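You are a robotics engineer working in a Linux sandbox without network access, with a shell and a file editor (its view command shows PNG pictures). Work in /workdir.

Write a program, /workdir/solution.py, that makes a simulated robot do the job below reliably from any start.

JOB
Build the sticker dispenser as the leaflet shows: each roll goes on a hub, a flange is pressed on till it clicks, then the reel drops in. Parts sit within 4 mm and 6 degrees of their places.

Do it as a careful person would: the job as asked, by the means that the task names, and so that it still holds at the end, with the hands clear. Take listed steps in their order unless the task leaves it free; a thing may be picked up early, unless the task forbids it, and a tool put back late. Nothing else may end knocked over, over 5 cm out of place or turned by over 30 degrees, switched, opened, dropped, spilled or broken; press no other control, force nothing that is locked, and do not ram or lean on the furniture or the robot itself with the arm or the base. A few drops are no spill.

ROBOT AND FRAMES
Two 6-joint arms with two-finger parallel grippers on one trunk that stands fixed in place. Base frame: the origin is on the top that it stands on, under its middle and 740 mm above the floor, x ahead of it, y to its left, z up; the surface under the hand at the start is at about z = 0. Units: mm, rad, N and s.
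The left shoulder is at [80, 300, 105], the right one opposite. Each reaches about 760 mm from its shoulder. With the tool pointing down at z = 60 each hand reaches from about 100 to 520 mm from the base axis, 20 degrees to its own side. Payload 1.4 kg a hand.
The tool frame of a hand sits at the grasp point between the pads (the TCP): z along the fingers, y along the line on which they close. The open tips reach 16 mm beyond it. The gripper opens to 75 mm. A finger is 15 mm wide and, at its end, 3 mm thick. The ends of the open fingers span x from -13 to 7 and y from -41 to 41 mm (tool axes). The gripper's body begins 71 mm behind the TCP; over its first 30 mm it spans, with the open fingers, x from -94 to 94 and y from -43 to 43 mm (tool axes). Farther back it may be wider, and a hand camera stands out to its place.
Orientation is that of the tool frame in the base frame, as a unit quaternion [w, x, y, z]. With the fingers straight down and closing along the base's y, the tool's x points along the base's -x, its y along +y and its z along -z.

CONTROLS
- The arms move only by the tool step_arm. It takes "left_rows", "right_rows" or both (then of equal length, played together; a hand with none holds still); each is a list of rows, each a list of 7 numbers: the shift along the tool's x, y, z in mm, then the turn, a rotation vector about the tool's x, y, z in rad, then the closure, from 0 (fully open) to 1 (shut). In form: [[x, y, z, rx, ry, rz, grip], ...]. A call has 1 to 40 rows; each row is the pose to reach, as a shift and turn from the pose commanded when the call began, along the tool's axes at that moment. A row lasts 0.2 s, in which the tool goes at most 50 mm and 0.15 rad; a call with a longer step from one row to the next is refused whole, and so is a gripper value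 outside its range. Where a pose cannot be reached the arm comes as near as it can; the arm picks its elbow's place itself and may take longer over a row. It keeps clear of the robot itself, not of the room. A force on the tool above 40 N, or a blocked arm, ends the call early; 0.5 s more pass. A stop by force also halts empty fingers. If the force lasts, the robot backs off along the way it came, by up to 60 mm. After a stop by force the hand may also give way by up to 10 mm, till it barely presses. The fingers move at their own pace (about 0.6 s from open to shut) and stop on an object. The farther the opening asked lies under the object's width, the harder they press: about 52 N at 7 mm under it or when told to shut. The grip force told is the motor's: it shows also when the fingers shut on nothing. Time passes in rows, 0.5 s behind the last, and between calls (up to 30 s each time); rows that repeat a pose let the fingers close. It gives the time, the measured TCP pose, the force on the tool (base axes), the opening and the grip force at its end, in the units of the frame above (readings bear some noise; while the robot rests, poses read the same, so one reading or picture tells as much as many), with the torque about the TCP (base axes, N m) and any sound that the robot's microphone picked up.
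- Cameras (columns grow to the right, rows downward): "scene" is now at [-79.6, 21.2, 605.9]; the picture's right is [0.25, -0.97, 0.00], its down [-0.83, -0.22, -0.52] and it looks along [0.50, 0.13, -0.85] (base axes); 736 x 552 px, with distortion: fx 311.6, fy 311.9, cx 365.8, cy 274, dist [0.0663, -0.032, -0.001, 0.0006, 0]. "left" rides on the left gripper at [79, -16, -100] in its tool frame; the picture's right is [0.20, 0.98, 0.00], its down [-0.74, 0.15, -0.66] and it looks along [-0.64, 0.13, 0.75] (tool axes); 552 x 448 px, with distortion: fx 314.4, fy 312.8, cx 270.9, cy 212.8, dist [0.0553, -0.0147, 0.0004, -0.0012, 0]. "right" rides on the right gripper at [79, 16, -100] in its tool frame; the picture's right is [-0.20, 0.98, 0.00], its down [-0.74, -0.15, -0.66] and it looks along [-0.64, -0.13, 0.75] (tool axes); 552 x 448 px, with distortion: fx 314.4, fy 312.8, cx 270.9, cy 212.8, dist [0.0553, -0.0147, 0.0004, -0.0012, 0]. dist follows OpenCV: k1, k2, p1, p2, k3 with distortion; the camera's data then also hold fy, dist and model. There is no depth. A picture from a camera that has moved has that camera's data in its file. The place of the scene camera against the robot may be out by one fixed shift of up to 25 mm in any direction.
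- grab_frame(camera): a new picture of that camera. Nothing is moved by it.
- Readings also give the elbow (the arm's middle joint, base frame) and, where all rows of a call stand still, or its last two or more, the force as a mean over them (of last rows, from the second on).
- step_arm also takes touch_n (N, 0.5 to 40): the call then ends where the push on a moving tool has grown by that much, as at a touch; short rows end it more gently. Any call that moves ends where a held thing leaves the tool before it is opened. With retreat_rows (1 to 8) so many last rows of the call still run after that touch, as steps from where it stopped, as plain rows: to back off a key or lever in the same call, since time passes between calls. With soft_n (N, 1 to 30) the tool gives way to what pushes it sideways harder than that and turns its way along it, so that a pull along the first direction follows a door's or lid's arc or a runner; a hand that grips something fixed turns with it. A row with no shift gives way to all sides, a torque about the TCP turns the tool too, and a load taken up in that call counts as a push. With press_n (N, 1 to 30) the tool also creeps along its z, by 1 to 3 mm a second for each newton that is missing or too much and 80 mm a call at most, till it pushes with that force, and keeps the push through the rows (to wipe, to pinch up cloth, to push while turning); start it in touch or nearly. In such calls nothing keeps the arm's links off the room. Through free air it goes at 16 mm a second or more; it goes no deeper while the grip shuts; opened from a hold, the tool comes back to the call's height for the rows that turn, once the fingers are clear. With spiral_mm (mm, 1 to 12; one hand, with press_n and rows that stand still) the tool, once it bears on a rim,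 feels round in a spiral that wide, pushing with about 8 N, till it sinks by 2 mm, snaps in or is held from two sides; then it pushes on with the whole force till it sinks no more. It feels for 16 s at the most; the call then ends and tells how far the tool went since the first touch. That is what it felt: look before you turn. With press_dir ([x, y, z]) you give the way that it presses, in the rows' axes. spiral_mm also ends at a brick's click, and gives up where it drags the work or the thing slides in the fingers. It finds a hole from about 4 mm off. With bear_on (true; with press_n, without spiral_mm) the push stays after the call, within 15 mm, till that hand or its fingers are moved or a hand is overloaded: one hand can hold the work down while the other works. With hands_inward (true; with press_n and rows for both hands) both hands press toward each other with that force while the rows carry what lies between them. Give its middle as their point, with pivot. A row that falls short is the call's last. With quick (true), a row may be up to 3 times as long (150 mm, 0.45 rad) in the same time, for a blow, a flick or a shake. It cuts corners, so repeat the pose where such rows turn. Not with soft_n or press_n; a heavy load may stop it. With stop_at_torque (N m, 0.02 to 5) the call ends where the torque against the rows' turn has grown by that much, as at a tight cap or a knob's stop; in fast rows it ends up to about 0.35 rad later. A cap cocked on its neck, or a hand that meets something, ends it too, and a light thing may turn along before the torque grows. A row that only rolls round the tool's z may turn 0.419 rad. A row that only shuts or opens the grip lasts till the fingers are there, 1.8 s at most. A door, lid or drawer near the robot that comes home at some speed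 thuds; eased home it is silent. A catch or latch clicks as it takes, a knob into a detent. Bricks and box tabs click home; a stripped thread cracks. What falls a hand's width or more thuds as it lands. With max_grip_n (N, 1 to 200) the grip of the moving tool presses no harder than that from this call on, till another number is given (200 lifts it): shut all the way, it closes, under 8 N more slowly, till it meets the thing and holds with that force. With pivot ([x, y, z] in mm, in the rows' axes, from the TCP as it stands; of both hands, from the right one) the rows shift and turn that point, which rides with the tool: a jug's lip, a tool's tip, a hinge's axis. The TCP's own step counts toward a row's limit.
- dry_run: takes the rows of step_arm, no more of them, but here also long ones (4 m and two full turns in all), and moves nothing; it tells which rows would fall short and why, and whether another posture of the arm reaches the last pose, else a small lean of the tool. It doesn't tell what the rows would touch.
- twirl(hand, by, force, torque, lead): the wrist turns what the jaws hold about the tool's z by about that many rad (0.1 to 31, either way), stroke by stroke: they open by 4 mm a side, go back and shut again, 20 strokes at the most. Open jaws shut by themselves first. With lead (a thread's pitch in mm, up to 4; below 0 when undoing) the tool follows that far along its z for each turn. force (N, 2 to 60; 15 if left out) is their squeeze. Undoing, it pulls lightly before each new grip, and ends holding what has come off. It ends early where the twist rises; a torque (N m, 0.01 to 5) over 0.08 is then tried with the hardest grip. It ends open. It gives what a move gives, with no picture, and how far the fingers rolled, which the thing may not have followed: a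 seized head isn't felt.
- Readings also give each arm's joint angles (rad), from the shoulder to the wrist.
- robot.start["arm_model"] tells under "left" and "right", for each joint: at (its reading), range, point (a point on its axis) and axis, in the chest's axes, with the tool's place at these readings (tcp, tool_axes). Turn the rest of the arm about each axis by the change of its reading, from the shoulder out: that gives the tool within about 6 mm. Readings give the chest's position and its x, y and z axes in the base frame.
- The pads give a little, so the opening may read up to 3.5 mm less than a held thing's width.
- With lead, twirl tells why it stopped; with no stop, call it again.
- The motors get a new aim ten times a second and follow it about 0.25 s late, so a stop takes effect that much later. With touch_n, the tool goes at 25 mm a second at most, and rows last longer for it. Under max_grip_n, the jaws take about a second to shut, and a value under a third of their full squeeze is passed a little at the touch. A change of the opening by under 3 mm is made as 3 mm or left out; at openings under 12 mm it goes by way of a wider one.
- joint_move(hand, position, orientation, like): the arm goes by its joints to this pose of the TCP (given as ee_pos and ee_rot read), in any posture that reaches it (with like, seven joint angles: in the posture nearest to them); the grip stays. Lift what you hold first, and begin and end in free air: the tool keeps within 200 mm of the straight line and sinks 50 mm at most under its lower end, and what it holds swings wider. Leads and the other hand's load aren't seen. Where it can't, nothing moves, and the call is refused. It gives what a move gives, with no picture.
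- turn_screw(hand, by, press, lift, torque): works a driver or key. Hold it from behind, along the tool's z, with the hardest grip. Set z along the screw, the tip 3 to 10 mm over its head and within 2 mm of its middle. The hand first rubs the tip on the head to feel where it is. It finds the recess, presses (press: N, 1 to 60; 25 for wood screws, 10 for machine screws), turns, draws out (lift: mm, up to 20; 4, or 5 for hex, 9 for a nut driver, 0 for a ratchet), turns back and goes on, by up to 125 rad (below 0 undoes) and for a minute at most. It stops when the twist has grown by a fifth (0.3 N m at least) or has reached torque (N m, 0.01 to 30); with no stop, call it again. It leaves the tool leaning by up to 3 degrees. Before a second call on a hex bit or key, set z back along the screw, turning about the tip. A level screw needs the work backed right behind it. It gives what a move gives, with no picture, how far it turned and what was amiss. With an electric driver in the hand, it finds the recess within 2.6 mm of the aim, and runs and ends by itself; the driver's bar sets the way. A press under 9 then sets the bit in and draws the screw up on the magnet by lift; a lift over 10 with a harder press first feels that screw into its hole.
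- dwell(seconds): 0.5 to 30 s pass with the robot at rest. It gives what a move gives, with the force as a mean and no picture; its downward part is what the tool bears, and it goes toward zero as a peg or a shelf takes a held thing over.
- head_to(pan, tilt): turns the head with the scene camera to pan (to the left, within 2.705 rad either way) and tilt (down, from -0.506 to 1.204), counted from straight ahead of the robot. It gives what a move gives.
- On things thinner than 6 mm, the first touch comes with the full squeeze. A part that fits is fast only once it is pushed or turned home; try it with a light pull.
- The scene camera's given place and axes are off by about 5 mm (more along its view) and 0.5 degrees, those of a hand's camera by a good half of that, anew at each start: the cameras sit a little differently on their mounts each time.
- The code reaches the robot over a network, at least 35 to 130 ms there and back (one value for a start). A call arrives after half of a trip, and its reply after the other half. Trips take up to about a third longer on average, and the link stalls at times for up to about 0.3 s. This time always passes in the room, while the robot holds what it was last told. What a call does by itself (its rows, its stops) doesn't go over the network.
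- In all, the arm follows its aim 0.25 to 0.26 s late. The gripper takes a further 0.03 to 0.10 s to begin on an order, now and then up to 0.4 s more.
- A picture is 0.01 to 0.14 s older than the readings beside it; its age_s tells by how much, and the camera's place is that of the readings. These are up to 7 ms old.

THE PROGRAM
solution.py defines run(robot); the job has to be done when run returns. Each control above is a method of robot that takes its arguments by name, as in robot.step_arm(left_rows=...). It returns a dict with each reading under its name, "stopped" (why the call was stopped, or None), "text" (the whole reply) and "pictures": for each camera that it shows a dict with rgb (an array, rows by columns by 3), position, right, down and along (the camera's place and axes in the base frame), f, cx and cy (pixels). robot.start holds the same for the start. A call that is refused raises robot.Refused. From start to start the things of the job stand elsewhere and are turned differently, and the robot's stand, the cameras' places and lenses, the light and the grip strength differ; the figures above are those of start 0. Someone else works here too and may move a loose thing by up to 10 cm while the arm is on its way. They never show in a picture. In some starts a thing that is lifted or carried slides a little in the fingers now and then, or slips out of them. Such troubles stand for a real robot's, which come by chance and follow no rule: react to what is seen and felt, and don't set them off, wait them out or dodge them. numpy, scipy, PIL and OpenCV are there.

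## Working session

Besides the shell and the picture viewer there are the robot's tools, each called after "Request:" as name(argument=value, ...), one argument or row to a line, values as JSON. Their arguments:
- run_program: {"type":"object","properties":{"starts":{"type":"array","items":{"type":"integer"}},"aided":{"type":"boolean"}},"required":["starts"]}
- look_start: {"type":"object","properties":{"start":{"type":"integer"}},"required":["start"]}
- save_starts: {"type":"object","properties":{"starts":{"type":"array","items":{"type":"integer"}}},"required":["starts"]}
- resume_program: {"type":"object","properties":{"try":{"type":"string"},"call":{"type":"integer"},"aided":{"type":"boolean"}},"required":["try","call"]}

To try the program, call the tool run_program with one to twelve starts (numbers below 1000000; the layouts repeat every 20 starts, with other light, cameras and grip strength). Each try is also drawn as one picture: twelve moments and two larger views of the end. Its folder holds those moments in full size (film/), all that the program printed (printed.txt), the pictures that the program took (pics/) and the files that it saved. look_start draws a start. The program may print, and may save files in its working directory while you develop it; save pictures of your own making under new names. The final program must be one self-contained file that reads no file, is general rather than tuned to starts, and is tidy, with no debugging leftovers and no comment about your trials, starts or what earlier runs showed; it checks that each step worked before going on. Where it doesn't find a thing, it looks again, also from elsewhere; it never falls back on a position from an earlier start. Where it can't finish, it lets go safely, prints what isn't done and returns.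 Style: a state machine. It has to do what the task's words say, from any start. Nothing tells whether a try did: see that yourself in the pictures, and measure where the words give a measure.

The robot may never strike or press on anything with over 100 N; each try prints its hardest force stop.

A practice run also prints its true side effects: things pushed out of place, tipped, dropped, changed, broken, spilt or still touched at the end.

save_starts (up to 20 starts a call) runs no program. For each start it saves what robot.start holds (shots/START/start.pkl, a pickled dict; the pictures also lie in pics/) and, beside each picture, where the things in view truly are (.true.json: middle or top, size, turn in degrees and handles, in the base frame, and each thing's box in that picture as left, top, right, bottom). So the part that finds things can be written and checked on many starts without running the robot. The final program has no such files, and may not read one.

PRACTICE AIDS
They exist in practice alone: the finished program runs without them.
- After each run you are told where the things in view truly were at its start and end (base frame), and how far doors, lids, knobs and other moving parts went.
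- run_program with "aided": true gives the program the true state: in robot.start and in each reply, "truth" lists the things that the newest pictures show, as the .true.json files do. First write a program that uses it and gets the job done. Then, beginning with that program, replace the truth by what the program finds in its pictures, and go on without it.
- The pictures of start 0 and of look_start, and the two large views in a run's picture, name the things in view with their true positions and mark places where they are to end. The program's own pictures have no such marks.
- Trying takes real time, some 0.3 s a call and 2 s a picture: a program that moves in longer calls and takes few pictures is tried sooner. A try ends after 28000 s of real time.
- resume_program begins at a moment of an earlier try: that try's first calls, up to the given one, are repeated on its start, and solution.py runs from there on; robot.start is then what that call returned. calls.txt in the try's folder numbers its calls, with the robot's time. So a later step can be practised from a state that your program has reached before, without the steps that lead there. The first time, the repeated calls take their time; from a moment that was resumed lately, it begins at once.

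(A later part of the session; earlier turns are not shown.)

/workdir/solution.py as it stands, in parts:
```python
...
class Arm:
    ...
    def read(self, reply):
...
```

Request:
run_program(
  starts=[214,215,216,217,218,219,220],
)

```text
start 214: the program ran to its end; ended at 611 s after 398 calls; force stops 0; side effects: none; picture: runs/046_start214/film.png
truly, at the start (base frame, mm): dispenser base middle [375.0, 130.0, 52.0], turned -90.0 degrees; side cheek middle [440.0, 330.0, 49.0], turned 180.0 degrees; reel hub middle [375.0, 322.0, 53.0], turned 162.0 degrees; yellow sticker roll middle [510.0, -142.0, 27.0], turned 24.0 degrees; side cheek middle [440.0, -70.0, 49.0], turned 180.0 degrees; reel hub middle [366.0, -57.0, 53.0], turned 37.0 degrees; red sticker roll middle [261.0, 302.0, 30.0], turned -123.0 degrees; peel bar middle [254.0, 130.0, 23.0], turned -90.0 degrees; reel flange middle [229.0, 528.0, 6.0], turned -29.0 degrees; reel flange middle [197.0, -219.0, 11.0], turned 61.0 degrees; yellow t-shirt middle [329.0, -428.0, 32.0], its own corners (two of the hem, then the upper outer ends) [[325.0, -349.0, 1.0], [333.0, -421.0, 1.0], [231.0, -477.0, 1.0], [406.0, -373.0, 1.0]], the middle of its top edge [307.0, -512.0, 5.0], 20% lying open; green work board middle [355.0, 130.0, 12.0], turned -90.0 degrees; sticker dispenser leaflet middle [631.0, 134.0, 133.0], turned -91.0 degrees; duster middle [282.0, 695.0, 20.0], its own corners [[341.0, 718.0, 1.0], [401.0, 663.0, 24.0], [206.0, 648.0, 1.0], [282.0, 795.0, 1.0]], 23% lying open
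truly, at the end (base frame, mm): dispenser base middle [375.0, 130.0, 52.0], turned -90.0 degrees; side cheek middle [375.0, 217.0, 55.0], turned -90.0 degrees; reel hub middle [393.0, 83.0, 74.0], turned 0.0 degrees; yellow sticker roll middle [393.0, 178.0, 73.0], turned 0.0 degrees; side cheek middle [375.0, 43.0, 55.0], turned -90.0 degrees; reel hub middle [393.0, 177.0, 74.0], turned 0.0 degrees; red sticker roll middle [393.0, 84.0, 73.0], turned 0.0 degrees; peel bar middle [344.0, 130.0, 49.0], turned -90.0 degrees; reel flange middle [393.0, 55.0, 74.0], turned 0.0 degrees; reel flange middle [393.0, 205.0, 74.0], turned 0.0 degrees; yellow t-shirt middle [329.0, -428.0, 32.0], its own corners (two of the hem, then the upper outer ends) [[325.0, -349.0, 1.0], [333.0, -421.0, 1.0], [231.0, -477.0, 1.0], [406.0, -373.0, 1.0]], the middle of its top edge [307.0, -512.0, 5.0], 20% lying open; duster middle [282.0, 695.0, 20.0], its own corners [[341.0, 718.0, 1.0], [401.0, 663.0, 24.0], [206.0, 648.0, 1.0], [282.0, 795.0, 1.0]], 23% lying open
The dispenser is built.

start 215: the program ran to its end; ended at 544 s after 341 calls; force stops 0; side effects: none; picture: runs/046_start215/film.png
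truly, at the start (base frame, mm): dispenser base middle [347.0, 50.0, 52.0], turned 3.0 degrees; side cheek middle [390.0, 280.0, 49.0], turned 180.0 degrees; reel hub middle [330.0, 236.0, 53.0], turned -139.0 degrees; yellow sticker roll middle [361.0, -285.0, 26.0], turned 104.0 degrees; side cheek middle [390.0, -120.0, 49.0], turned 180.0 degrees; reel hub middle [285.0, -105.0, 55.0], turned 90.0 degrees; red sticker roll middle [307.0, 452.0, 21.0], turned 8.0 degrees; peel bar middle [204.0, 80.0, 23.0], turned -90.0 degrees; reel flange middle [244.0, 352.0, 15.0], turned 90.0 degrees; reel flange middle [198.0, -204.0, 15.0], turned 45.0 degrees; yellow t-shirt middle [279.0, -478.0, 32.0], its own corners (two of the hem, then the upper outer ends) [[275.0, -399.0, 1.0], [283.0, -471.0, 1.0], [181.0, -527.0, 1.0], [356.0, -423.0, 1.0]], the middle of its top edge [257.0, -562.0, 5.0], 20% lying open; green work board middle [305.0, 80.0, 12.0], turned -90.0 degrees; sticker dispenser leaflet middle [576.0, 71.0, 133.0], turned -91.0 degrees; duster middle [232.0, 645.0, 20.0], its own corners [[291.0, 668.0, 1.0], [351.0, 613.0, 24.0], [156.0, 598.0, 1.0], [232.0, 745.0, 1.0]], 23% lying open
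truly, at the end (base frame, mm): dispenser base middle [347.0, 50.0, 52.0], turned 3.0 degrees; side cheek middle [260.0, 45.0, 55.0], turned 4.0 degrees; reel hub middle [392.0, 71.0, 74.0], turned -87.0 degrees; yellow sticker roll middle [299.0, 66.0, 73.0], turned -86.0 degrees; side cheek middle [434.0, 55.0, 55.0], turned 3.0 degrees; reel hub middle [299.0, 65.0, 74.0], turned 94.0 degrees; red sticker roll middle [392.0, 71.0, 73.0], turned -87.0 degrees; peel bar middle [349.0, 20.0, 49.0], turned -177.0 degrees; reel flange middle [420.0, 72.0, 74.0], turned 93.0 degrees; reel flange middle [271.0, 64.0, 74.0], turned 94.0 degrees; yellow t-shirt middle [279.0, -478.0, 32.0], its own corners (two of the hem, then the upper outer ends) [[275.0, -399.0, 1.0], [283.0, -471.0, 1.0], [181.0, -527.0, 1.0], [356.0, -423.0, 1.0]], the middle of its top edge [257.0, -562.0, 5.0], 20% lying open; duster middle [232.0, 645.0, 20.0], its own corners [[291.0, 668.0, 1.0], [351.0, 613.0, 24.0], [156.0, 598.0, 1.0], [232.0, 745.0, 1.0]], 23% lying open
The dispenser is built.

start 216: the program ran to its end; ended at 547 s after 334 calls; force stops 0; side effects: none; picture: runs/046_start216/film.png
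truly, at the start (base frame, mm): dispenser base middle [375.0, -220.0, 52.0], turned -90.0 degrees; side cheek middle [440.0, -20.0, 49.0], turned 180.0 degrees; reel hub middle [335.0, -35.0, 55.0], turned 90.0 degrees; yellow sticker roll middle [424.0, -557.0, 30.0], turned 39.0 degrees; side cheek middle [440.0, -420.0, 49.0], turned 180.0 degrees; reel hub middle [359.0, -440.0, 53.0], turned 132.0 degrees; red sticker roll middle [364.0, 137.0, 27.0], turned 80.0 degrees; peel bar middle [254.0, -220.0, 23.0], turned -90.0 degrees; reel flange middle [245.0, 75.0, 15.0], turned -178.0 degrees; reel flange middle [212.0, -423.0, 14.0], turned 11.0 degrees; duster middle [282.0, 345.0, 20.0], its own corners [[341.0, 368.0, 1.0], [401.0, 313.0, 24.0], [206.0, 298.0, 1.0], [282.0, 445.0, 1.0]], 23% lying open; yellow t-shirt middle [329.0, -778.0, 32.0], its own corners (two of the hem, then the upper outer ends) [[325.0, -699.0, 1.0], [333.0, -771.0, 1.0], [231.0, -827.0, 1.0], [406.0, -723.0, 1.0]], the middle of its top edge [307.0, -862.0, 5.0], 20% lying open; green work board middle [355.0, -220.0, 12.0], turned -90.0 degrees
truly, at the end (base frame, mm): dispenser base middle [375.0, -220.0, 52.0], turned -90.0 degrees; side cheek middle [375.0, -307.0, 55.0], turned -90.0 degrees; reel hub middle [393.0, -173.0, 74.0], turned -180.0 degrees; yellow sticker roll middle [394.0, -172.0, 73.0], turned -180.0 degrees; side cheek middle [375.0, -133.0, 55.0], turned -90.0 degrees; reel hub middle [393.0, -267.0, 74.0], turned 180.0 degrees; red sticker roll middle [393.0, -267.0, 73.0], turned 0.0 degrees; peel bar middle [345.0, -221.0, 49.0], turned -90.0 degrees; reel flange middle [393.0, -295.0, 74.0], turned 0.0 degrees; reel flange middle [393.0, -145.0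, 74.0], turned -180.0 degrees; yellow t-shirt middle [329.0, -778.0, 32.0], its own corners (two of the hem, then the upper outer ends) [[325.0, -699.0, 1.0], [333.0, -771.0, 1.0], [231.0, -827.0, 1.0], [406.0, -723.0, 1.0]], the middle of its top edge [307.0, -862.0, 5.0], 20% lying open; duster middle [282.0, 345.0, 20.0], its own corners [[341.0, 368.0, 1.0], [401.0, 313.0, 24.0], [206.0, 298.0, 1.0], [282.0, 445.0, 1.0]], 23% lying open
The dispenser is built.

start 217: the program ran to its end; ended at 478 s after 307 calls; force stops 0; side effects: none; picture: runs/046_start217/film.png
truly, at the start (base frame, mm): dispenser base middle [366.0, 6.0, 52.0], turned 89.0 degrees; side cheek middle [440.0, 230.0, 49.0], turned 180.0 degrees; reel hub middle [331.0, 182.0, 53.0], turned -105.0 degrees; yellow sticker roll middle [404.0, -266.0, 30.0], turned 106.0 degrees; side cheek middle [440.0, -170.0, 49.0], turned 180.0 degrees; reel hub middle [335.0, -155.0, 55.0], turned 90.0 degrees; red sticker roll middle [447.0, 360.0, 30.0], turned 113.0 degrees; peel bar middle [254.0, 30.0, 23.0], turned -90.0 degrees; reel flange middle [208.0, 273.0, 13.0], turned -164.0 degrees; reel flange middle [238.0, -314.0, 14.0], turned -64.0 degrees; yellow t-shirt middle [329.0, -528.0, 32.0], its own corners (two of the hem, then the upper outer ends) [[325.0, -449.0, 1.0], [333.0, -521.0, 1.0], [231.0, -577.0, 1.0], [406.0, -473.0, 1.0]], the middle of its top edge [307.0, -612.0, 5.0], 20% lying open; green work board middle [355.0, 30.0, 12.0], turned -90.0 degrees; duster middle [282.0, 595.0, 20.0], its own corners [[341.0, 618.0, 1.0], [401.0, 563.0, 24.0], [206.0, 548.0, 1.0], [282.0, 695.0, 1.0]], 23% lying open; sticker dispenser leaflet middle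 [621.0, 41.0, 133.0], turned -93.0 degrees
truly, at the end (base frame, mm): dispenser base middle [366.0, 6.0, 52.0], turned 89.0 degrees; side cheek middle [367.0, 93.0, 55.0], turned 89.0 degrees; reel hub middle [349.0, 53.0, 74.0], turned -1.0 degrees; yellow sticker roll middle [347.0, -42.0, 73.0], turned 178.0 degrees; side cheek middle [364.0, -81.0, 55.0], turned 89.0 degrees; reel hub middle [347.0, -41.0, 74.0], turned 178.0 degrees; red sticker roll middle [349.0, 53.0, 73.0], turned 180.0 degrees; peel bar middle [396.0, 4.0, 49.0], turned -91.0 degrees; reel flange middle [349.0, 81.0, 74.0], turned 179.0 degrees; reel flange middle [346.0, -69.0, 74.0], turned 178.0 degrees; duster middle [282.0, 595.0, 20.0], its own corners [[341.0, 618.0, 1.0], [401.0, 563.0, 24.0], [206.0, 548.0, 1.0], [282.0, 695.0, 1.0]], 23% lying open; yellow t-shirt middle [329.0, -528.0, 32.0], its own corners (two of the hem, then the upper outer ends) [[325.0, -449.0, 1.0], [333.0, -521.0, 1.0], [231.0, -577.0, 1.0], [406.0, -473.0, 1.0]], the middle of its top edge [307.0, -612.0, 5.0], 20% lying open
The dispenser is built.

start 218: the program ran to its end; ended at 604 s after 371 calls; force stops 0; side effects: none; picture: runs/046_start218/film.png
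truly, at the start (base frame, mm): dispenser base middle [398.0, 5.0, 52.0], turned -87.0 degrees; side cheek middle [440.0, 230.0, 49.0], turned 180.0 degrees; reel hub middle [385.0, 233.0, 53.0], turned -177.0 degrees; yellow sticker roll middle [468.0, -267.0, 30.0], turned -17.0 degrees; side cheek middle [440.0, -170.0, 49.0], turned 180.0 degrees; reel hub middle [376.0, -184.0, 53.0], turned 53.0 degrees; red sticker roll middle [462.0, 417.0, 21.0], turned 94.0 degrees; peel bar middle [254.0, 30.0, 23.0], turned -90.0 degrees; reel flange middle [234.0, 252.0, 15.0], turned 14.0 degrees; reel flange middle [194.0, -225.0, 11.0], turned 47.0 degrees; yellow t-shirt middle [329.0, -528.0, 32.0], its own corners (two of the hem, then the upper outer ends) [[325.0, -449.0, 1.0], [333.0, -521.0, 1.0], [231.0, -577.0, 1.0], [406.0, -473.0, 1.0]], the middle of its top edge [307.0, -612.0, 5.0], 20% lying open; green work board middle [355.0, 30.0, 12.0], turned -90.0 degrees; duster middle [282.0, 595.0, 20.0], its own corners [[341.0, 618.0, 1.0], [401.0, 563.0, 24.0], [206.0, 548.0, 1.0], [282.0, 695.0, 1.0]], 23% lying open; sticker dispenser leaflet middle [628.0, 19.0, 133.0], turned -89.0 degrees
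truly, at the end (base frame, mm): dispenser base middle [398.0, 5.0, 52.0], turned -87.0 degrees; side cheek middle [394.0, 92.0, 55.0], turned -87.0 degrees; reel hub middle [418.0, -40.0, 74.0], turned 3.0 degrees; yellow sticker roll middle [413.0, 54.0, 73.0], turned -177.0 degrees; side cheek middle [402.0, -82.0, 55.0], turned -87.0 degrees; reel hub middle [413.0, 54.0, 74.0], turned -177.0 degrees; red sticker roll middle [418.0, -40.0, 73.0], turned -177.0 degrees; peel bar middle [367.0, 2.0, 49.0], turned -87.0 degrees; reel flange middle [420.0, -68.0, 74.0], turned -177.0 degrees; reel flange middle [412.0, 81.0, 74.0], turned 3.0 degrees; duster middle [282.0, 595.0, 20.0], its own corners [[341.0, 618.0, 1.0], [401.0, 563.0, 24.0], [206.0, 548.0, 1.0], [282.0, 695.0, 1.0]], 23% lying open; yellow t-shirt middle [329.0, -528.0, 32.0], its own corners (two of the hem, then the upper outer ends) [[325.0, -449.0, 1.0], [333.0, -521.0, 1.0], [231.0, -577.0, 1.0], [406.0, -473.0, 1.0]], the middle of its top edge [307.0, -612.0, 5.0], 20% lying open
The dispenser is built.

start 219: the program ran to its end; ended at 543 s after 319 calls; force stops 0; side effects: none; picture: runs/046_start219/film.png
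truly, at the start (base frame, mm): dispenser base middle [389.0, 127.0, 52.0], turned -63.0 degrees; side cheek middle [440.0, 330.0, 49.0], turned 180.0 degrees; reel hub middle [335.0, 315.0, 55.0], turned 90.0 degrees; yellow sticker roll middle [441.0, -280.0, 21.0], turned 169.0 degrees; side cheek middle [440.0, -70.0, 49.0], turned 180.0 degrees; reel hub middle [335.0, -55.0, 55.0], turned 90.0 degrees; red sticker roll middle [443.0, 512.0, 21.0], turned 89.0 degrees; peel bar middle [254.0, 130.0, 23.0], turned -90.0 degrees; reel flange middle [224.0, 392.0, 15.0], turned -52.0 degrees; reel flange middle [124.0, -145.0, 6.0], turned 119.0 degrees; yellow t-shirt middle [329.0, -428.0, 32.0], its own corners (two of the hem, then the upper outer ends) [[325.0, -349.0, 1.0], [333.0, -421.0, 1.0], [231.0, -477.0, 1.0], [406.0, -373.0, 1.0]], the middle of its top edge [307.0, -512.0, 5.0], 20% lying open; green work board middle [355.0, 130.0, 12.0], turned -90.0 degrees; sticker dispenser leaflet middle [628.0, 89.0, 133.0], turned -92.0 degrees; duster middle [282.0, 695.0, 20.0], its own corners [[341.0, 718.0, 1.0], [401.0, 663.0, 24.0], [206.0, 648.0, 1.0], [282.0, 795.0, 1.0]], 23% lying open
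truly, at the end (base frame, mm): dispenser base middle [389.0, 127.0, 52.0], turned -63.0 degrees; side cheek middle [349.0, 204.0, 55.0], turned -63.0 degrees; reel hub middle [426.0, 93.0, 74.0], turned -153.0 degrees; yellow sticker roll middle [383.0, 176.0, 73.0], turned 27.0 degrees; side cheek middle [428.0, 49.0, 55.0], turned -63.0 degrees; reel hub middle [383.0, 177.0, 74.0], turned -153.0 degrees; red sticker roll middle [427.0, 93.0, 73.0], turned -153.0 degrees; peel bar middle [362.0, 112.0, 49.0], turned -63.0 degrees; reel flange middle [439.0, 68.0, 74.0], turned 27.0 degrees; reel flange middle [370.0, 202.0, 74.0], turned -153.0 degrees; duster middle [282.0, 695.0, 20.0], its own corners [[341.0, 718.0, 1.0], [401.0, 663.0, 24.0], [206.0, 648.0, 1.0], [282.0, 795.0, 1.0]], 23% lying open; yellow t-shirt middle [329.0, -428.0, 32.0], its own corners (two of the hem, then the upper outer ends) [[325.0, -349.0, 1.0], [333.0, -421.0, 1.0], [231.0, -477.0, 1.0], [406.0, -373.0, 1.0]], the middle of its top edge [307.0, -512.0, 5.0], 20% lying open
The dispenser is built.

start 220: the program ran to its end; ended at 605 s after 381 calls; force stops 0; side effects: none; picture: runs/046_start220/film.png
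truly, at the start (base frame, mm): dispenser base middle [375.0, 130.0, 52.0], turned -90.0 degrees; side cheek middle [440.0, 330.0, 49.0], turned 180.0 degrees; reel hub middle [335.0, 315.0, 55.0], turned 90.0 degrees; yellow sticker roll middle [372.0, -219.0, 28.0], turned 35.0 degrees; side cheek middle [440.0, -70.0, 49.0], turned 180.0 degrees; reel hub middle [384.0, -82.0, 53.0], turned -92.0 degrees; red sticker roll middle [393.0, 481.0, 28.0], turned -145.0 degrees; peel bar middle [254.0, 130.0, 23.0], turned -90.0 degrees; reel flange middle [199.0, 389.0, 12.0], turned -93.0 degrees; reel flange middle [168.0, -232.0, 6.0], turned -104.0 degrees; yellow t-shirt middle [329.0, -428.0, 32.0], its own corners (two of the hem, then the upper outer ends) [[325.0, -349.0, 1.0], [333.0, -421.0, 1.0], [231.0, -477.0, 1.0], [406.0, -373.0, 1.0]], the middle of its top edge [307.0, -512.0, 5.0], 20% lying open; green work board middle [355.0, 130.0, 12.0], turned -90.0 degrees; sticker dispenser leaflet middle [615.0, 27.0, 133.0], turned -88.0 degrees; duster middle [282.0, 695.0, 20.0], its own corners [[341.0, 718.0, 1.0], [401.0, 663.0, 24.0], [206.0, 648.0, 1.0], [282.0, 795.0, 1.0]], 23% lying open
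truly, at the end (base frame, mm): dispenser base middle [375.0, 130.0, 52.0], turned -90.0 degrees; side cheek middle [375.0, 217.0, 55.0], turned -90.0 degrees; reel hub middle [393.0, 82.0, 74.0], turned -180.0 degrees; yellow sticker roll middle [392.0, 177.0, 73.0], turned 180.0 degrees; side cheek middle [375.0, 43.0, 55.0], turned -90.0 degrees; reel hub middle [392.0, 177.0, 74.0], turned 0.0 degrees; red sticker roll middle [393.0, 82.0, 73.0], turned 1.0 degrees; peel bar middle [344.0, 131.0, 49.0], turned -90.0 degrees; reel flange middle [392.0, 205.0, 74.0], turned 180.0 degrees; reel flange middle [393.0, 54.0, 74.0], turned 0.0 degrees; duster middle [282.0, 695.0, 20.0], its own corners [[341.0, 718.0, 1.0], [401.0, 663.0, 24.0], [206.0, 648.0, 1.0], [282.0, 795.0, 1.0]], 23% lying open; yellow t-shirt middle [329.0, -428.0, 32.0], its own corners (two of the hem, then the upper outer ends) [[325.0, -349.0, 1.0], [333.0, -421.0, 1.0], [231.0, -477.0, 1.0], [406.0, -373.0, 1.0]], the middle of its top edge [307.0, -512.0, 5.0], 20% lying open
The dispenser is built.
```

```bash
cd /workdir && grep -n "^# ----" solution.py; grep -n "print(" solution.py; grep -niE "#D|debug|trial|start[0-9 ]|earlier|todo|truth|open\(" solution.py | head; sed -n '/^class Job/,$p' solution.py
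```

```text
13:# ---------------------------------------------------------------- poses
85:# ---------------------------------------------------------------- solids
270:# ---------------------------------------------------------------- the parts
337:# ---------------------------------------------------------------- the gripper
397:# ---------------------------------------------------------------- pictures
744:# ---------------------------------------------------------------- the arms' geometry
823:# ---------------------------------------------------------------- the room
1134:# ---------------------------------------------------------------- the arms
1339:# ---------------------------------------------------------------- grasps
1402:# ---------------------------------------------------------------- planning
1631:# ---------------------------------------------------------------- where the parts belong
1726:# ---------------------------------------------------------------- keeping track of things
1867:# ---------------------------------------------------------------- taking and leaving parts
2109:# ---------------------------------------------------------------- choosing what to do
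2256:# ---------------------------------------------------------------- the job
2288:                print('Trouble with %s: %s.' % (self.step, trouble))
2291:        print('Not done: %s and the steps after it.' % self.step if self.step else 'The dispenser is built.')
669:    start = (np.vstack([outline.at[some], pixels[both]]) + 1.5).astype(np.float32)
1278:        start = self.T if start is None else start
1484:    def is_open(self, arms):
1539:    """Joint angles that lead from start to goal with room to spare, or None.
1560:        corners = [start, start - SHOULDER * a, goal - SHOULDER * b, goal]
1907:        """Joint angles that lead from start to goal, if need be by way of the parking place; or None."""
1909:        if corners is None and start is not PARKED and goal is not PARKED:
2177:            targets = [target for target in targets if target.is_open(self.arms)]
2178:            stops = self.rests_away(part, avoid) if targets and source.is_open(self.arms) else []
class Job:
    """The state machine. Each state does one thing and returns the name of the next.

    survey -> decide -> plan -> take -> bring -> insert (-> press) -> release -> verify -> decide ... -> check -> finish.
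    decide picks the leaflet's first step that is not done. Trouble in any state leads to recover.
    """

    PATIENCE = 120

    def __init__(self, robot):
        self.robot, self.room = robot, Room()
        self.arms = [Arm(robot, name) for name in SIDE]
        self.eyes = Eyes(robot, self.room, self.arms)
        self.hands = Hands(self.room, self.eyes, self.arms)
        self.planner = Planner(self.room, self.hands, self.arms)
        self.state, self.step, self.effort = 'survey', 'the base', Counter()
        self.parts, self.seats, self.current, self.workplace = [], [], None, (None, None)
        self.doubtful, self.checked = [], False

    def run(self):
        while self.state != 'done':
            self.effort[self.step] += 1
            overdue = self.effort[self.step] - self.PATIENCE
            if overdue > 0 and not any(arm.load for arm in self.arms):
                self.state = 'finish'
            elif overdue > 20:
                self.state = 'lower'
            try:
                self.state = getattr(self, self.state)()
            except (Trouble, self.robot.Refused) as trouble:
                print('Trouble with %s: %s.' % (self.step, trouble))
                self.effort[self.step] += 3
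                self.state = 'done' if self.state == 'finish' and overdue > 0 or overdue > 40 else 'recover'
        print('Not done: %s and the steps after it.' % self.step if self.step else 'The dispenser is built.')

    @property
    def base(self):
        return next(iter(self.room.parts('base')), None)

    def fitted(self, kind):
        return [body for body in members(self.room.parts('base')) if body.kind == kind]

    # -------- looking

    def survey(self):
        """Raises and parks the arms, finds the parts and lets each hand learn its errors."""
        self.eyes.overview(self.robot.start['pictures']['scene'])
        for arm in self.arms:
            arm.drive([arm.q - SHOULDER * 0.33], 20)
        for arm in self.arms:
            self.hands.park(arm)
        self.room.reconsider(self.eyes.overview())
        self.look_around(lambda: not self.room.board)
        if not self.room.board:
            return 'finish'
        for arm, block in zip(self.arms, block_seats(self.room.board)[::-1]):
            for point in (block.T[:3, 3], self.base.T[:3, 3] if self.base else self.room.board.centre):
                self.hands.look_at(point + 20 * EZ, [arm])
        return 'search' if self.room.missing else 'decide'

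    def look_around(self, needed):
        """Turns the head both ways for as long as is needed, and back."""
        pan, tilt = self.robot.start['head pan, tilt']
        for aside in (0.55, -0.55, 0) if needed() else ():
            if needed() or not aside:
                self.robot.head_to(pan=pan + aside, tilt=tilt)
                self.eyes.overview()

    def search(self):
        """Looks for missing parts: with the head turned both ways, then with the hands all round.

        A hub that is nowhere to be seen with its roll on has lost it.
        """
        for arm in self.arms:
            self.hands.park(arm)
        self.look_around(lambda: self.room.missing)
        spots = [(body.centre, self.arms) for body in self.room.missing if body.cov is not None]
        spots += [(foot_of(arm.side) * [1, 1, 0] + turn(EZ * arm.side * heading * DEG) @ (reach, 0, 20), [arm])
                  for reach, headings in ((210, (80, 35)), (380, (60, 25, -10, -45)), (210, (-15, -70)))
                  for arm in self.arms for heading in headings]
        for point, arms in spots:
            if self.room.missing:
                self.hands.look_at(point, arms)
        for hub in [body for body in self.room.missing if body.riders]:
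            while hub.riders:
                self.room.shed(hub)
        return 'decide'

    # -------- deciding

    def adopt(self):
        """Counts the parts that a hand's camera has seen on their seats as fitted; a flange has to click instead."""
        for part in list(self.room.placed):
            for seat in seats_for(self.room, part):
                if part.inspected and part.kind != 'flange' and seat.holds(part):
                    self.room.attach(part, seat.holder)
                    break

    def decide(self):
        """Sets the parts and the seats of the first step that is not done."""
        self.adopt()
        self.eyes.overview()
        base, room = self.base, self.room
        if not base:
            return self.aim_at('the base', [], [])
        if len(self.fitted('cheek')) < 2:
            free = [seat for seat in cheek_seats(base) if not any(seat.holds(cheek, 15, 30) for cheek in base.riders)]
            return self.aim_at('cheek %d' % (3 - len(free)), room.parts('cheek'), free)
        for colour in ('yellow', 'red'):
            if not self.fitted(colour):
                return self.decide_reel(colour)
        if not self.fitted('bar'):
            return self.aim_at('the bar', room.parts('bar'), [bar_seat(base), bar_seat(base).let_go_higher(8)])
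        return 'check'

    def decide_reel(self, colour):
        room, blocks = self.room, block_seats(self.room.board)
        hub = next((hub for hub in room.parts('hub') if hub.riders and hub.riders[0].kind == colour), None)
        if hub and len(hub.riders) == 2:
            return self.aim_at('the %s reel' % colour, [hub], [reel_seat(self.base, colour)])
        if not hub:
            if self.workplace[0] not in room.placed or self.workplace[0].riders:
                self.workplace = self.planner.workplace(self.base, colour)
            hub, blocks = self.workplace[0], [self.workplace[1]]
        if not hub or not any(block.holds(hub) for block in blocks):
            return self.aim_at('the hub for the %s roll' % colour, [hub] * bool(hub), blocks)
        if not hub.riders:
            return self.aim_at('the %s roll' % colour, room.parts(colour), [roll_seat(hub)])
        return self.aim_at('the flange on the %s roll' % colour, room.parts('flange'), [flange_seat(hub)])

    def aim_at(self, step, parts, seats):
        for arm in self.arms if step != self.step else ():
            arm.mishaps.clear()
        self.step, self.parts, self.seats = step, parts, seats
        if not parts:
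            self.effort[step] += self.PATIENCE // 3
        return 'plan' if parts else 'search'

    def plan(self):
        """Finds the next leg. Its part and its seat are looked at closely before it is begun."""
        self.current = self.planner.next_leg(self.parts, self.seats)
        involved = [self.current.part] if self.current else self.parts
        involved += [seat.holder for seat in self.seats if seat.holder is not self.room.board]
        unsure = [body for body in involved if not body.inspected]
        if unsure:
            self.hands.inspect(unsure[0], self.arms if not self.current or unsure[0] is not self.current.part
                               or unsure[0] in self.hands.in_vain else [self.current.arm])
            return 'decide'
        if not self.current:
            self.workplace = (None, None)
            for body in self.room.placed:
                body.inspected = False
            self.effort[self.step] += self.PATIENCE // 8
            raise Trouble('no way is found')
        return 'take'

    # -------- doing

    def take(self):
        plan = self.current
        rise = self.hands.source(plan.part).rise
        if not self.hands.approach(plan.leg, plan.part):
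            return 'decide'
        self.hands.grip(plan.arm, plan.part)
        self.hands.lift(plan.arm, rise)
        return 'bring'

    def bring(self):
        """Carries the load to its seat or, if that cannot be done as things are now, to a rest."""
        plan, holder = self.current, self.current.seat.holder
        if not self.room.is_sure_of(holder):
            self.eyes.overview()
            if holder in self.room.placed:
                self.hands.inspect(holder, [plan.arm])
        stance = self.hands.stance(plan.arm, plan.seat)
        if not self.room.is_sure_of(holder) or stance.T is None:
            return 'set_aside'
        return 'insert' if self.hands.bring(plan.arm, plan.seat, stance) else 'bring'

    def set_aside(self):
        """Makes a free place the goal of the load: one on which it stays put or, failing that, any."""
        plan = self.current
        for attitude in (None, DOWN @ plan.part.T[:3, :3]):
            stances = [(self.hands.stance(plan.arm, rest).cost, rest) for rest in rests(self.room, plan.part, attitude)]
            cost, rest = min(stances, key=lambda entry: entry[0], default=(np.inf, None))
            if cost < np.inf:
                plan.seat = rest
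                return 'bring'
        return 'lower'

    def lower(self):
        """The last resort with a load: however it is held, it is set down over a free place or where it is."""
        arm = self.current.arm
        if self.current.troubles < 8:
            self.hands.move_over_free_place(arm)
        arm.lower_load()
        self.hands.let_go(arm)
        return 'decide'

    def insert(self):
        plan = self.current
        if not self.hands.insert(plan.arm, plan.seat):
            plan.arm.mishaps[plan.leg.grasp] += 2
            return 'set_aside'
        in_the_air = self.hands.height(plan.arm, plan.seat) > 1.5
        return 'press' if (plan.seat.depth or in_the_air) and not plan.seat.fall else 'release'

    def press(self):
        self.hands.press(self.current.arm, self.current.seat)
        return 'release'

    def release(self):
        """Lets go of the load. A flange that has clicked is from then on one with its hub."""
        plan, holder = self.current, self.current.seat.holder
        self.hands.let_go(plan.arm)
        plan.part.move(plan.seat.nearest(plan.part, plan.part.T))
        if holder is not self.room.board:
            holder.cov = holder.cov + holder.leeway(0.7, 0.4)
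        if plan.seat.catch and plan.arm.clicked:
            self.room.attach(plan.part, holder)
        self.eyes.look(plan.arm)
        if plan.seat.depth and not plan.seat.holds(plan.part):
            plan.part.inspected = False
        self.doubtful = [plan.part]
        return 'verify'

    def verify(self):
        """Looks at parts till it is clear whether they are on their seats. One that seems just off is looked at again."""
        for part in self.doubtful:
            for arms in ([self.current.arm] if self.current else self.arms, self.arms):
                if any(seat.holds(part, 15, 20) and not seat.holds(part) for seat in seats_for(self.room, part)):
                    part.inspected = False
                if part in self.room.placed and not part.inspected:
                    self.hands.inspect(part, arms)
        return 'decide'

    def recover(self):
        """Gets the hands clear after trouble, forgets a load that has gone, and looks afresh."""
        reply, plan = self.robot.dwell(seconds=3), self.current
        for arm in self.arms:
            arm.read(reply)
        if plan:
            plan.troubles += 1
            plan.arm.mishaps[plan.leg.grasp] += 0.7 + 0.5 * plan.arm.mishaps[plan.leg.grasp]
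        if plan and plan.arm.load:
            arm = plan.arm
            if 'pop' in arm.heard and len(arm.load.riders) == 2:
                self.room.shed(arm.load)
            if arm.gap < 1.2:
                self.room.missing.append(arm.forget_load())
            elif plan.troubles > 5 or abs(arm.gap - arm.grasp.width) > 6:
                return 'lower'
            else:
                self.hands.back_off(arm)
                return 'bring' if plan.troubles < 3 else 'set_aside'
        for arm in self.arms:
            self.hands.get_clear(arm)
            self.hands.park(arm)
        self.eyes.overview()
        return 'search' if self.room.missing else 'decide'

    # -------- ending

    def check(self):
        """Doubts the reels and the bar once more, so that each has to be seen on its seat again."""
        if self.checked:
            self.step = None
            return 'finish'
        self.checked, self.doubtful = True, [part for part in self.base.riders if part.kind != 'cheek']
        for part in self.doubtful:
            self.room.detach(part, self.base)
        return 'verify'

    def finish(self):
        """Takes the hands away."""
        for arm in self.arms:
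            self.hands.get_clear(arm)
            self.hands.park(arm)
        return 'done'


def run(robot):
    Job(robot).run()
```

```bash
cd /workdir && head -30 solution.py; sed -n '/^class Hands/,/^# ----/p' solution.py
```

```text
"""Builds the sticker dispenser."""
from collections import Counter, defaultdict
from copy import copy
from functools import cached_property, lru_cache
from itertools import combinations, product

import cv2
import numpy as np
from scipy.linalg import block_diag
from scipy.spatial import ConvexHull
from scipy.spatial.transform import Rotation

# ---------------------------------------------------------------- poses

EX, EY, EZ = np.eye(3)
DEG = np.pi / 180


def turn(vector):
    return cv2.Rodrigues(np.asarray(vector, float))[0]


def turn_vector(R):
    return Rotation.from_matrix(R).as_rotvec()


def unit(v):
    v = np.asarray(v, float)
    return v / np.maximum(np.linalg.norm(v, axis=-1, keepdims=True), 1e-12)

class Hands:
    """The moves by which an arm takes a part and leaves it elsewhere."""

    def __init__(self, room, eyes, arms):
        self.room, self.eyes, self.arms = room, eyes, arms
        self.in_vain = defaultdict(list)

    def obstacles(self, *without):
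        return [body for body in members(self.room.bodies) if body not in members(without)]

    def source(self, part, T=None):
        """The station at which a part is taken; it is lifted till it is free of what is around it."""
        twin, others = part.twin(T), self.obstacles(part)
        points = surface([twin])
        free = (rise for rise in (24, 32, 44, 60, 76) if distance(others, points + EZ * rise, 10).min() > 7)
        return Station(self.room, part, twin.T, next(free, 32), others, taking=True)

    def target(self, part, seat):
        """The station at which a part is left on a seat."""
        T, rise = shifted(seat.T, EZ * seat.fall), seat.depth + 12 - seat.fall
        way = np.vstack([surface([part.twin(T)]) + EZ * up for up in np.linspace(0, rise, 4)])
        blocked = distance(self.obstacles(part, seat.holder, self.room.board), way, 3).min() < 1
        return Station(self.room, part, T, rise, self.obstacles(part), taking=False, blocked=blocked)

    def moved(self, arm, stopped):
        """Raises Trouble if the last move lost the load or was stopped."""
        if arm.load and arm.gap < arm.width - 4:
            raise Trouble('the %s has slipped in the fingers' % arm.load.kind)
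        if stopped:
            raise Trouble('the %s arm was stopped: %s' % (arm.name, stopped))

    def way(self, arm, start, goal):
        """Joint angles that lead from start to goal, if need be by way of the parking place; or None."""
        corners = route(self.room, arm, start, goal, self.obstacles() + self.room.posts)
        if corners is None and start is not PARKED and goal is not PARKED:
            halves = self.way(arm, start, PARKED), self.way(arm, PARKED, goal)
            corners = None if None in halves else halves[0] + halves[1]
        return corners

    def travel(self, arm, q):
        """Moves an arm through free air, with the other one out of the way."""
        for other in self.arms:
            if other is not arm and q is not PARKED:
                self.park(other)
        corners = self.way(arm, arm.q, q)
        if corners is None:
            raise Trouble('there is no free way for the %s arm' % arm.name)
        self.moved(arm, corners and arm.drive(corners, 28 if arm.load else 40))
        if not arm.anchored:
            arm.anchor()
        if np.linalg.norm(arm.miss(arm.pose_at(q), PADS)[:3]) > 30:
            raise Trouble('the %s arm is held back' % arm.name)

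    def park(self, arm):
        if abs(arm.q - PARKED).max() > 0.1:
            self.travel(arm, PARKED)

    def get_clear(self, arm):
        """Opens an empty hand that is among the parts and draws it back."""
        if arm.T[2, 3] < 130:
            arm.set_gap(min(max(arm.gap + 9, (1 - arm.closure) * OPEN), OPEN), max_grip_n=FIRM)
            arm.glide(arm.T @ pose((0, 0, -25)), 6)

    def back_off(self, arm):
        """Raises a laden hand that is among the parts, and looks how the load sits in it."""
        arm.width = arm.gap
        if arm.load.twin(arm.T @ arm.load.T).lowest() < 110:
            arm.glide(shifted(arm.T, EZ * 25), 5)
        self.eyes.look(arm)

    def look_at(self, marks, arms, own=(), used=()):
        """Looks at some points from above with the hand that sees them best. Returns the camera's place."""
        views = [(*viewpoint(self.room, arm, np.atleast_2d(marks), own, used), arm) for arm in arms]
        q, _, arm = min(views, key=lambda entry: entry[1])
        if q is not None:
            arm.closure = arm.closure if arm.load else 0.0
            self.travel(arm, q)
            self.eyes.look(arm)
        return (arm.T @ arm.mount)[:3, 3]

    def inspect(self, part, arms):
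        """Looks at a part, from elsewhere than the times when that did not settle where it is.

        A part that no look bears out counts as missing.
        """
        marks = carry(part.T, part.shape.points[::len(part.shape.points) // 25])
        used = self.in_vain[part] + [(arm.T @ arm.mount)[:3, 3] for arm in arms]
        self.in_vain[part].append(self.look_at(marks, arms, [part], used))
        if part.inspected or len(self.in_vain[part]) > 3:
            del self.in_vain[part]
            if not part.inspected and part in self.room.placed:
                self.room.lose(part)

    # -------- taking

    def approach(self, leg, part):
        """Brings the open fingers round a part. Returns False if it is not as the leg was planned for."""
        arm, planned = leg.arm, part.T
        relative = inverse(planned) @ leg.take.T
        arm.closure = 1 - leg.take.opening / OPEN
        self.travel(arm, arm.joints(leg.take.hover))
        for back in (Stance.BACK, 22, 22):
            seen = part in self.eyes.look(arm)
            change = twist_to(planned, part.T, part.centre)
            if not seen or np.linalg.norm(change[:3]) > 5 or np.linalg.norm(change[3:]) > 8 * DEG:
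                part.inspected = seen
                return False
            goal = part.T @ relative
            miss = arm.miss(goal @ pose((0, 0, -back)), EZ * TIP)
            if np.linalg.norm(miss[:3] @ goal[:3, :2]) < 2.5:
                break
            self.moved(arm, arm.glide(goal @ pose((0, 0, -22))))
        self.moved(arm, arm.glide(goal @ pose((0, 0, -5)), 7) or arm.glide(goal, 2))
        arm.settle(goal, PADS, within=1.3, tries=3)
        arm.grasp = leg.grasp.as_held(inverse(relative))
        return True

    def grip(self, arm, part):
        """Shuts the fingers and hands the part over from the room's model to the arm."""
        arm.set_gap(0, max_grip_n=GENTLE if arm.grasp.width > 50 else FIRM)
        if not -5 < arm.gap - arm.grasp.width < 3:
            part.inspected = False
            if arm.gap < 1.2:
                self.room.lose(part)
            raise Trouble('the %s was not gripped' % part.kind)
        slide = twist_to(arm.grasp.T, inverse(arm.T) @ part.T, PADS) * [1, 0, 1, 0, 1, 0]
        part.move(nudged(arm.grasp.T, slide, PADS))
        for body in part.group:
            body.held, body.level, body.snug, body.cov = True, False, False, spread(0.6, 0.7)
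        part.cov = spread((1.2, 0.4, 1.2), (0.8, 3, 0.8))
        self.room.placed.remove(part)
        arm.load, arm.width, arm.heard = part, arm.gap, set()

    def lift(self, arm, rise):
        self.moved(arm, arm.glide(shifted(arm.T, EZ * rise), 6))
        return self.eyes.look(arm)

    # -------- leaving

    def goal(self, arm, seat, up):
        """The tool's pose at which the load is so far above its seat."""
        T = seat.nearest(arm.load, arm.T @ arm.load.T)
        return shifted(T, seat.holder.axis * up) @ inverse(arm.load.T)

    def height(self, arm, seat):
        """How far the load's tip is above its seat."""
        return -arm.miss(self.goal(arm, seat, 0), carry(arm.load.T, seat.tip))[:3] @ seat.holder.axis

    def stance(self, arm, seat):
        """The stance in which the load, as it is held now, is left on a seat."""
        return self.target(arm.load, seat).stance(arm, arm.grasp.as_held(arm.load.T))

    def bring(self, arm, seat, stance):
        """Carries the load to above its seat. Returns False if things there are not as planned for."""
        over = arm.joints(shifted(stance.T, EZ * (seat.depth + 12 - seat.fall)))
        self.travel(arm, over - SHOULDER * 0.08)
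        self.eyes.look(arm)
        if not self.room.is_sure_of(seat.holder):
            return False
        T = seat.nearest(arm.load, stance.T @ arm.load.T)
        change = twist_to(stance.T, shifted(T, EZ * seat.fall) @ inverse(arm.load.T), stance.T[:3, 3])
        if np.linalg.norm(change[:3]) > 6 or np.linalg.norm(change[3:]) > 8 * DEG:
            return False
        self.moved(arm, arm.glide(shifted(T, EZ * (seat.depth + 7)) @ inverse(arm.load.T), 10))
        self.eyes.look(arm)
        return True

    def align(self, arm, seat, aside):
        """Holds the load just above the mouth of its seat, correcting by pictures till it is in line."""
        for _ in range(4):
            tip, goal = carry(arm.load.T, seat.tip), shifted(self.goal(arm, seat, seat.depth + 3), aside)
            arm.settle(goal, tip, within=seat.play + 0.6, tries=3)
            self.moved(arm, None)
            self.eyes.look(arm)
            if not self.room.is_sure_of(seat.holder):
                raise Trouble('the %s is no longer where it was' % seat.holder.kind)
            miss = arm.miss(shifted(self.goal(arm, seat, seat.depth + 3), aside), tip)
            if np.linalg.norm(miss * [1, 1, 0.3, 20, 20, 20]) < seat.play + 0.8:
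                break

    def insert(self, arm, seat):
        """Lowers the load into its seat. Returns whether it went in.

        Where it catches on the mouth, it is lifted and aimed anew: against the drift of the last
        descent or, if that ended where it was meant to, at the next spot around the seat's middle.
        """
        sight = unit((arm.T @ arm.mount)[:3, 2] * [1, 1, 0])
        spots = [along * sight + across * np.cross(EZ, sight) for along, across in AIMS]
        inside, drift = max(seat.depth - 6, seat.fall), np.zeros(3)
        for _ in range(13):
            self.align(arm, seat, spots[0] - drift)
            self.moved(arm, arm.glide(shifted(self.goal(arm, seat, inside), spots[0] - drift), 1.5))
            self.eyes.look(arm)
            off = -arm.miss(shifted(self.goal(arm, seat, 0), spots[0]), carry(arm.load.T, seat.tip))[:3] * [1, 1, 0]
            if self.height(arm, seat) < inside + 3 or not seat.depth:
                break
            self.moved(arm, arm.glide(self.goal(arm, seat, seat.depth + 4), 5))
            drift = np.clip(drift + 0.5 * off, -2, 2)
            if np.linalg.norm(off) < 0.9:
                spots.append(spots.pop(0))
        else:
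            return False
        if inside > seat.fall:
            self.moved(arm, arm.glide(self.goal(arm, seat, seat.fall - 0.5), 4))
        return True

    def move_over_free_place(self, arm):
        """Takes a load that may hang anyhow to above the nearest free place that is in reach."""
        arm.width, here = arm.gap, arm.T[:3, 3]
        for spot in sorted(free_spots(self.room, arm.load), key=lambda spot: np.linalg.norm(spot - here)):
            above, below = (arm.joints(pose((*spot[:2], z), arm.T[:3, :3])) for z in (max(here[2], 150), 70))
            if awkwardness(above) + awkwardness(below) < np.inf:
                self.moved(arm, arm.glide(shifted(arm.T, EZ * max(150 - here[2], 0)), 6))
                return self.travel(arm, above)

    def press(self, arm, seat):
        """Pushes the load home, harder and harder, till it clicks or, in a seat with no catch, is down."""
        point = carry(arm.load.T, seat.tip)
        for force in (9, 16, 21, 25, 28, 31, 34, 37, 40) if seat.catch else (7, 13) if seat.depth else (3,):
            goal = self.goal(arm, seat, self.height(arm, seat))
            arm.lean_against(goal, 0.5)
            stopped = arm.push(goal, point, -force * seat.holder.axis)
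            if stopped or (arm.clicked if seat.catch else self.height(arm, seat) < 0.5):
                break
        arm.sag = np.zeros(6)
        arm.glide(self.goal(arm, seat, 0 if seat.catch else -1), 5)

    def let_go(self, arm):
        """Opens the fingers and draws them back. The load goes back into the room's model."""
        self.room.placed.append(arm.forget_load())
        arm.set_gap(min(arm.grasp.width + 9, OPEN), max_grip_n=FIRM)
        self.moved(arm, arm.glide(arm.T @ pose((0, 0, -Stance.BACK)), 7))


# ---------------------------------------------------------------- choosing what to do
```

```bash
cd /workdir && cat runs/046_*/printed.txt | sort | uniq -c; cmp solution.py runs/046_start220/solution.py && echo same; python3 - <<'EOF'
import ast, builtins, symtable, re
src=open('solution.py').read()
top=symtable.symtable(src,'s','exec')
defined={s.get_name() for s in top.get_symbols() if s.is_assigned() or s.is_imported() or s.is_namespace()}|set(dir(builtins))
def walk(t):
    for s in t.get_symbols():
        if s.is_global() and s.is_referenced() and s.get_name() not in defined: print('undefined',s.get_name(),t.get_name())
    for c in t.get_children(): walk(c)
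walk(top)
tree=ast.parse(src)
stored={n.attr for n in ast.walk(tree) if isinstance(n,ast.Attribute) and isinstance(n.ctx,ast.Store)}
loaded={n.attr for n in ast.walk(tree) if isinstance(n,ast.Attribute) and isinstance(n.ctx,ast.Load)}
funcs={n.name for n in ast.walk(tree) if isinstance(n,(ast.FunctionDef,ast.ClassDef))}
names={n.id for n in ast.walk(tree) if isinstance(n,ast.Name)}
print('stored never read',stored-loaded)
print('read never defined',sorted(loaded-stored-funcs-names))
print('functions never used',[f for f in funcs if f not in loaded|names and not f.startswith('__') and "'%s'"%f not in src])
EOF
```

```text
      7 The dispenser is built.
same
stored never read set()
read never defined ['BORDER_CONSTANT', 'BORDER_REPLICATE', 'DIST_L2', 'GaussianBlur', 'INTER_LINEAR', 'MORPH_OPEN', 'Refused', 'Rodrigues', 'Sobel', 'TM_CCORR', 'add', 'append', 'arange', 'arccos', 'arcsin', 'arctan2', 'argmax', 'argmin', 'argsort', 'array', 'as_matrix', 'as_quat', 'as_rotvec', 'asarray', 'astype', 'atleast_2d', 'blur', 'broadcast_to', 'c_', 'cholesky', 'clear', 'clip', 'concatenate', 'convexHull', 'copysign', 'cos', 'cross', 'cumsum', 'diag', 'diff', 'dilate', 'distanceTransform', 'dwell', 'eigh', 'einsum', 'equations', 'exp', 'fillConvexPoly', 'filter2D', 'flatnonzero', 'float32', 'from_euler', 'from_matrix', 'full', 'full_like', 'geomspace', 'get', 'grab_frame', 'head_to', 'hstack', 'hypot', 'index', 'inf', 'int32', 'interp', 'inv', 'isfinite', 'isin', 'items', 'joint_move', 'kron', 'linalg', 'linspace', 'log', 'matchTemplate', 'maximum', 'mean', 'median', 'meshgrid', 'minimum', 'morphologyEx', 'moveaxis', 'nan', 'nan_to_num', 'norm', 'ones', 'pi', 'polylines', 'pop', 'prod', 'ptp', 'r_', 'ravel', 'remap', 'remove', 'reshape', 'sin', 'solve', 'sort', 'sqrt', 'stack', 'step_arm',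 'tanh', 'tensordot', 'tile', 'tobytes', 'tolist', 'transpose', 'uint8', 'unique', 'unravel_index', 'update', 'vstack', 'where', 'zeros']
functions never used []
```

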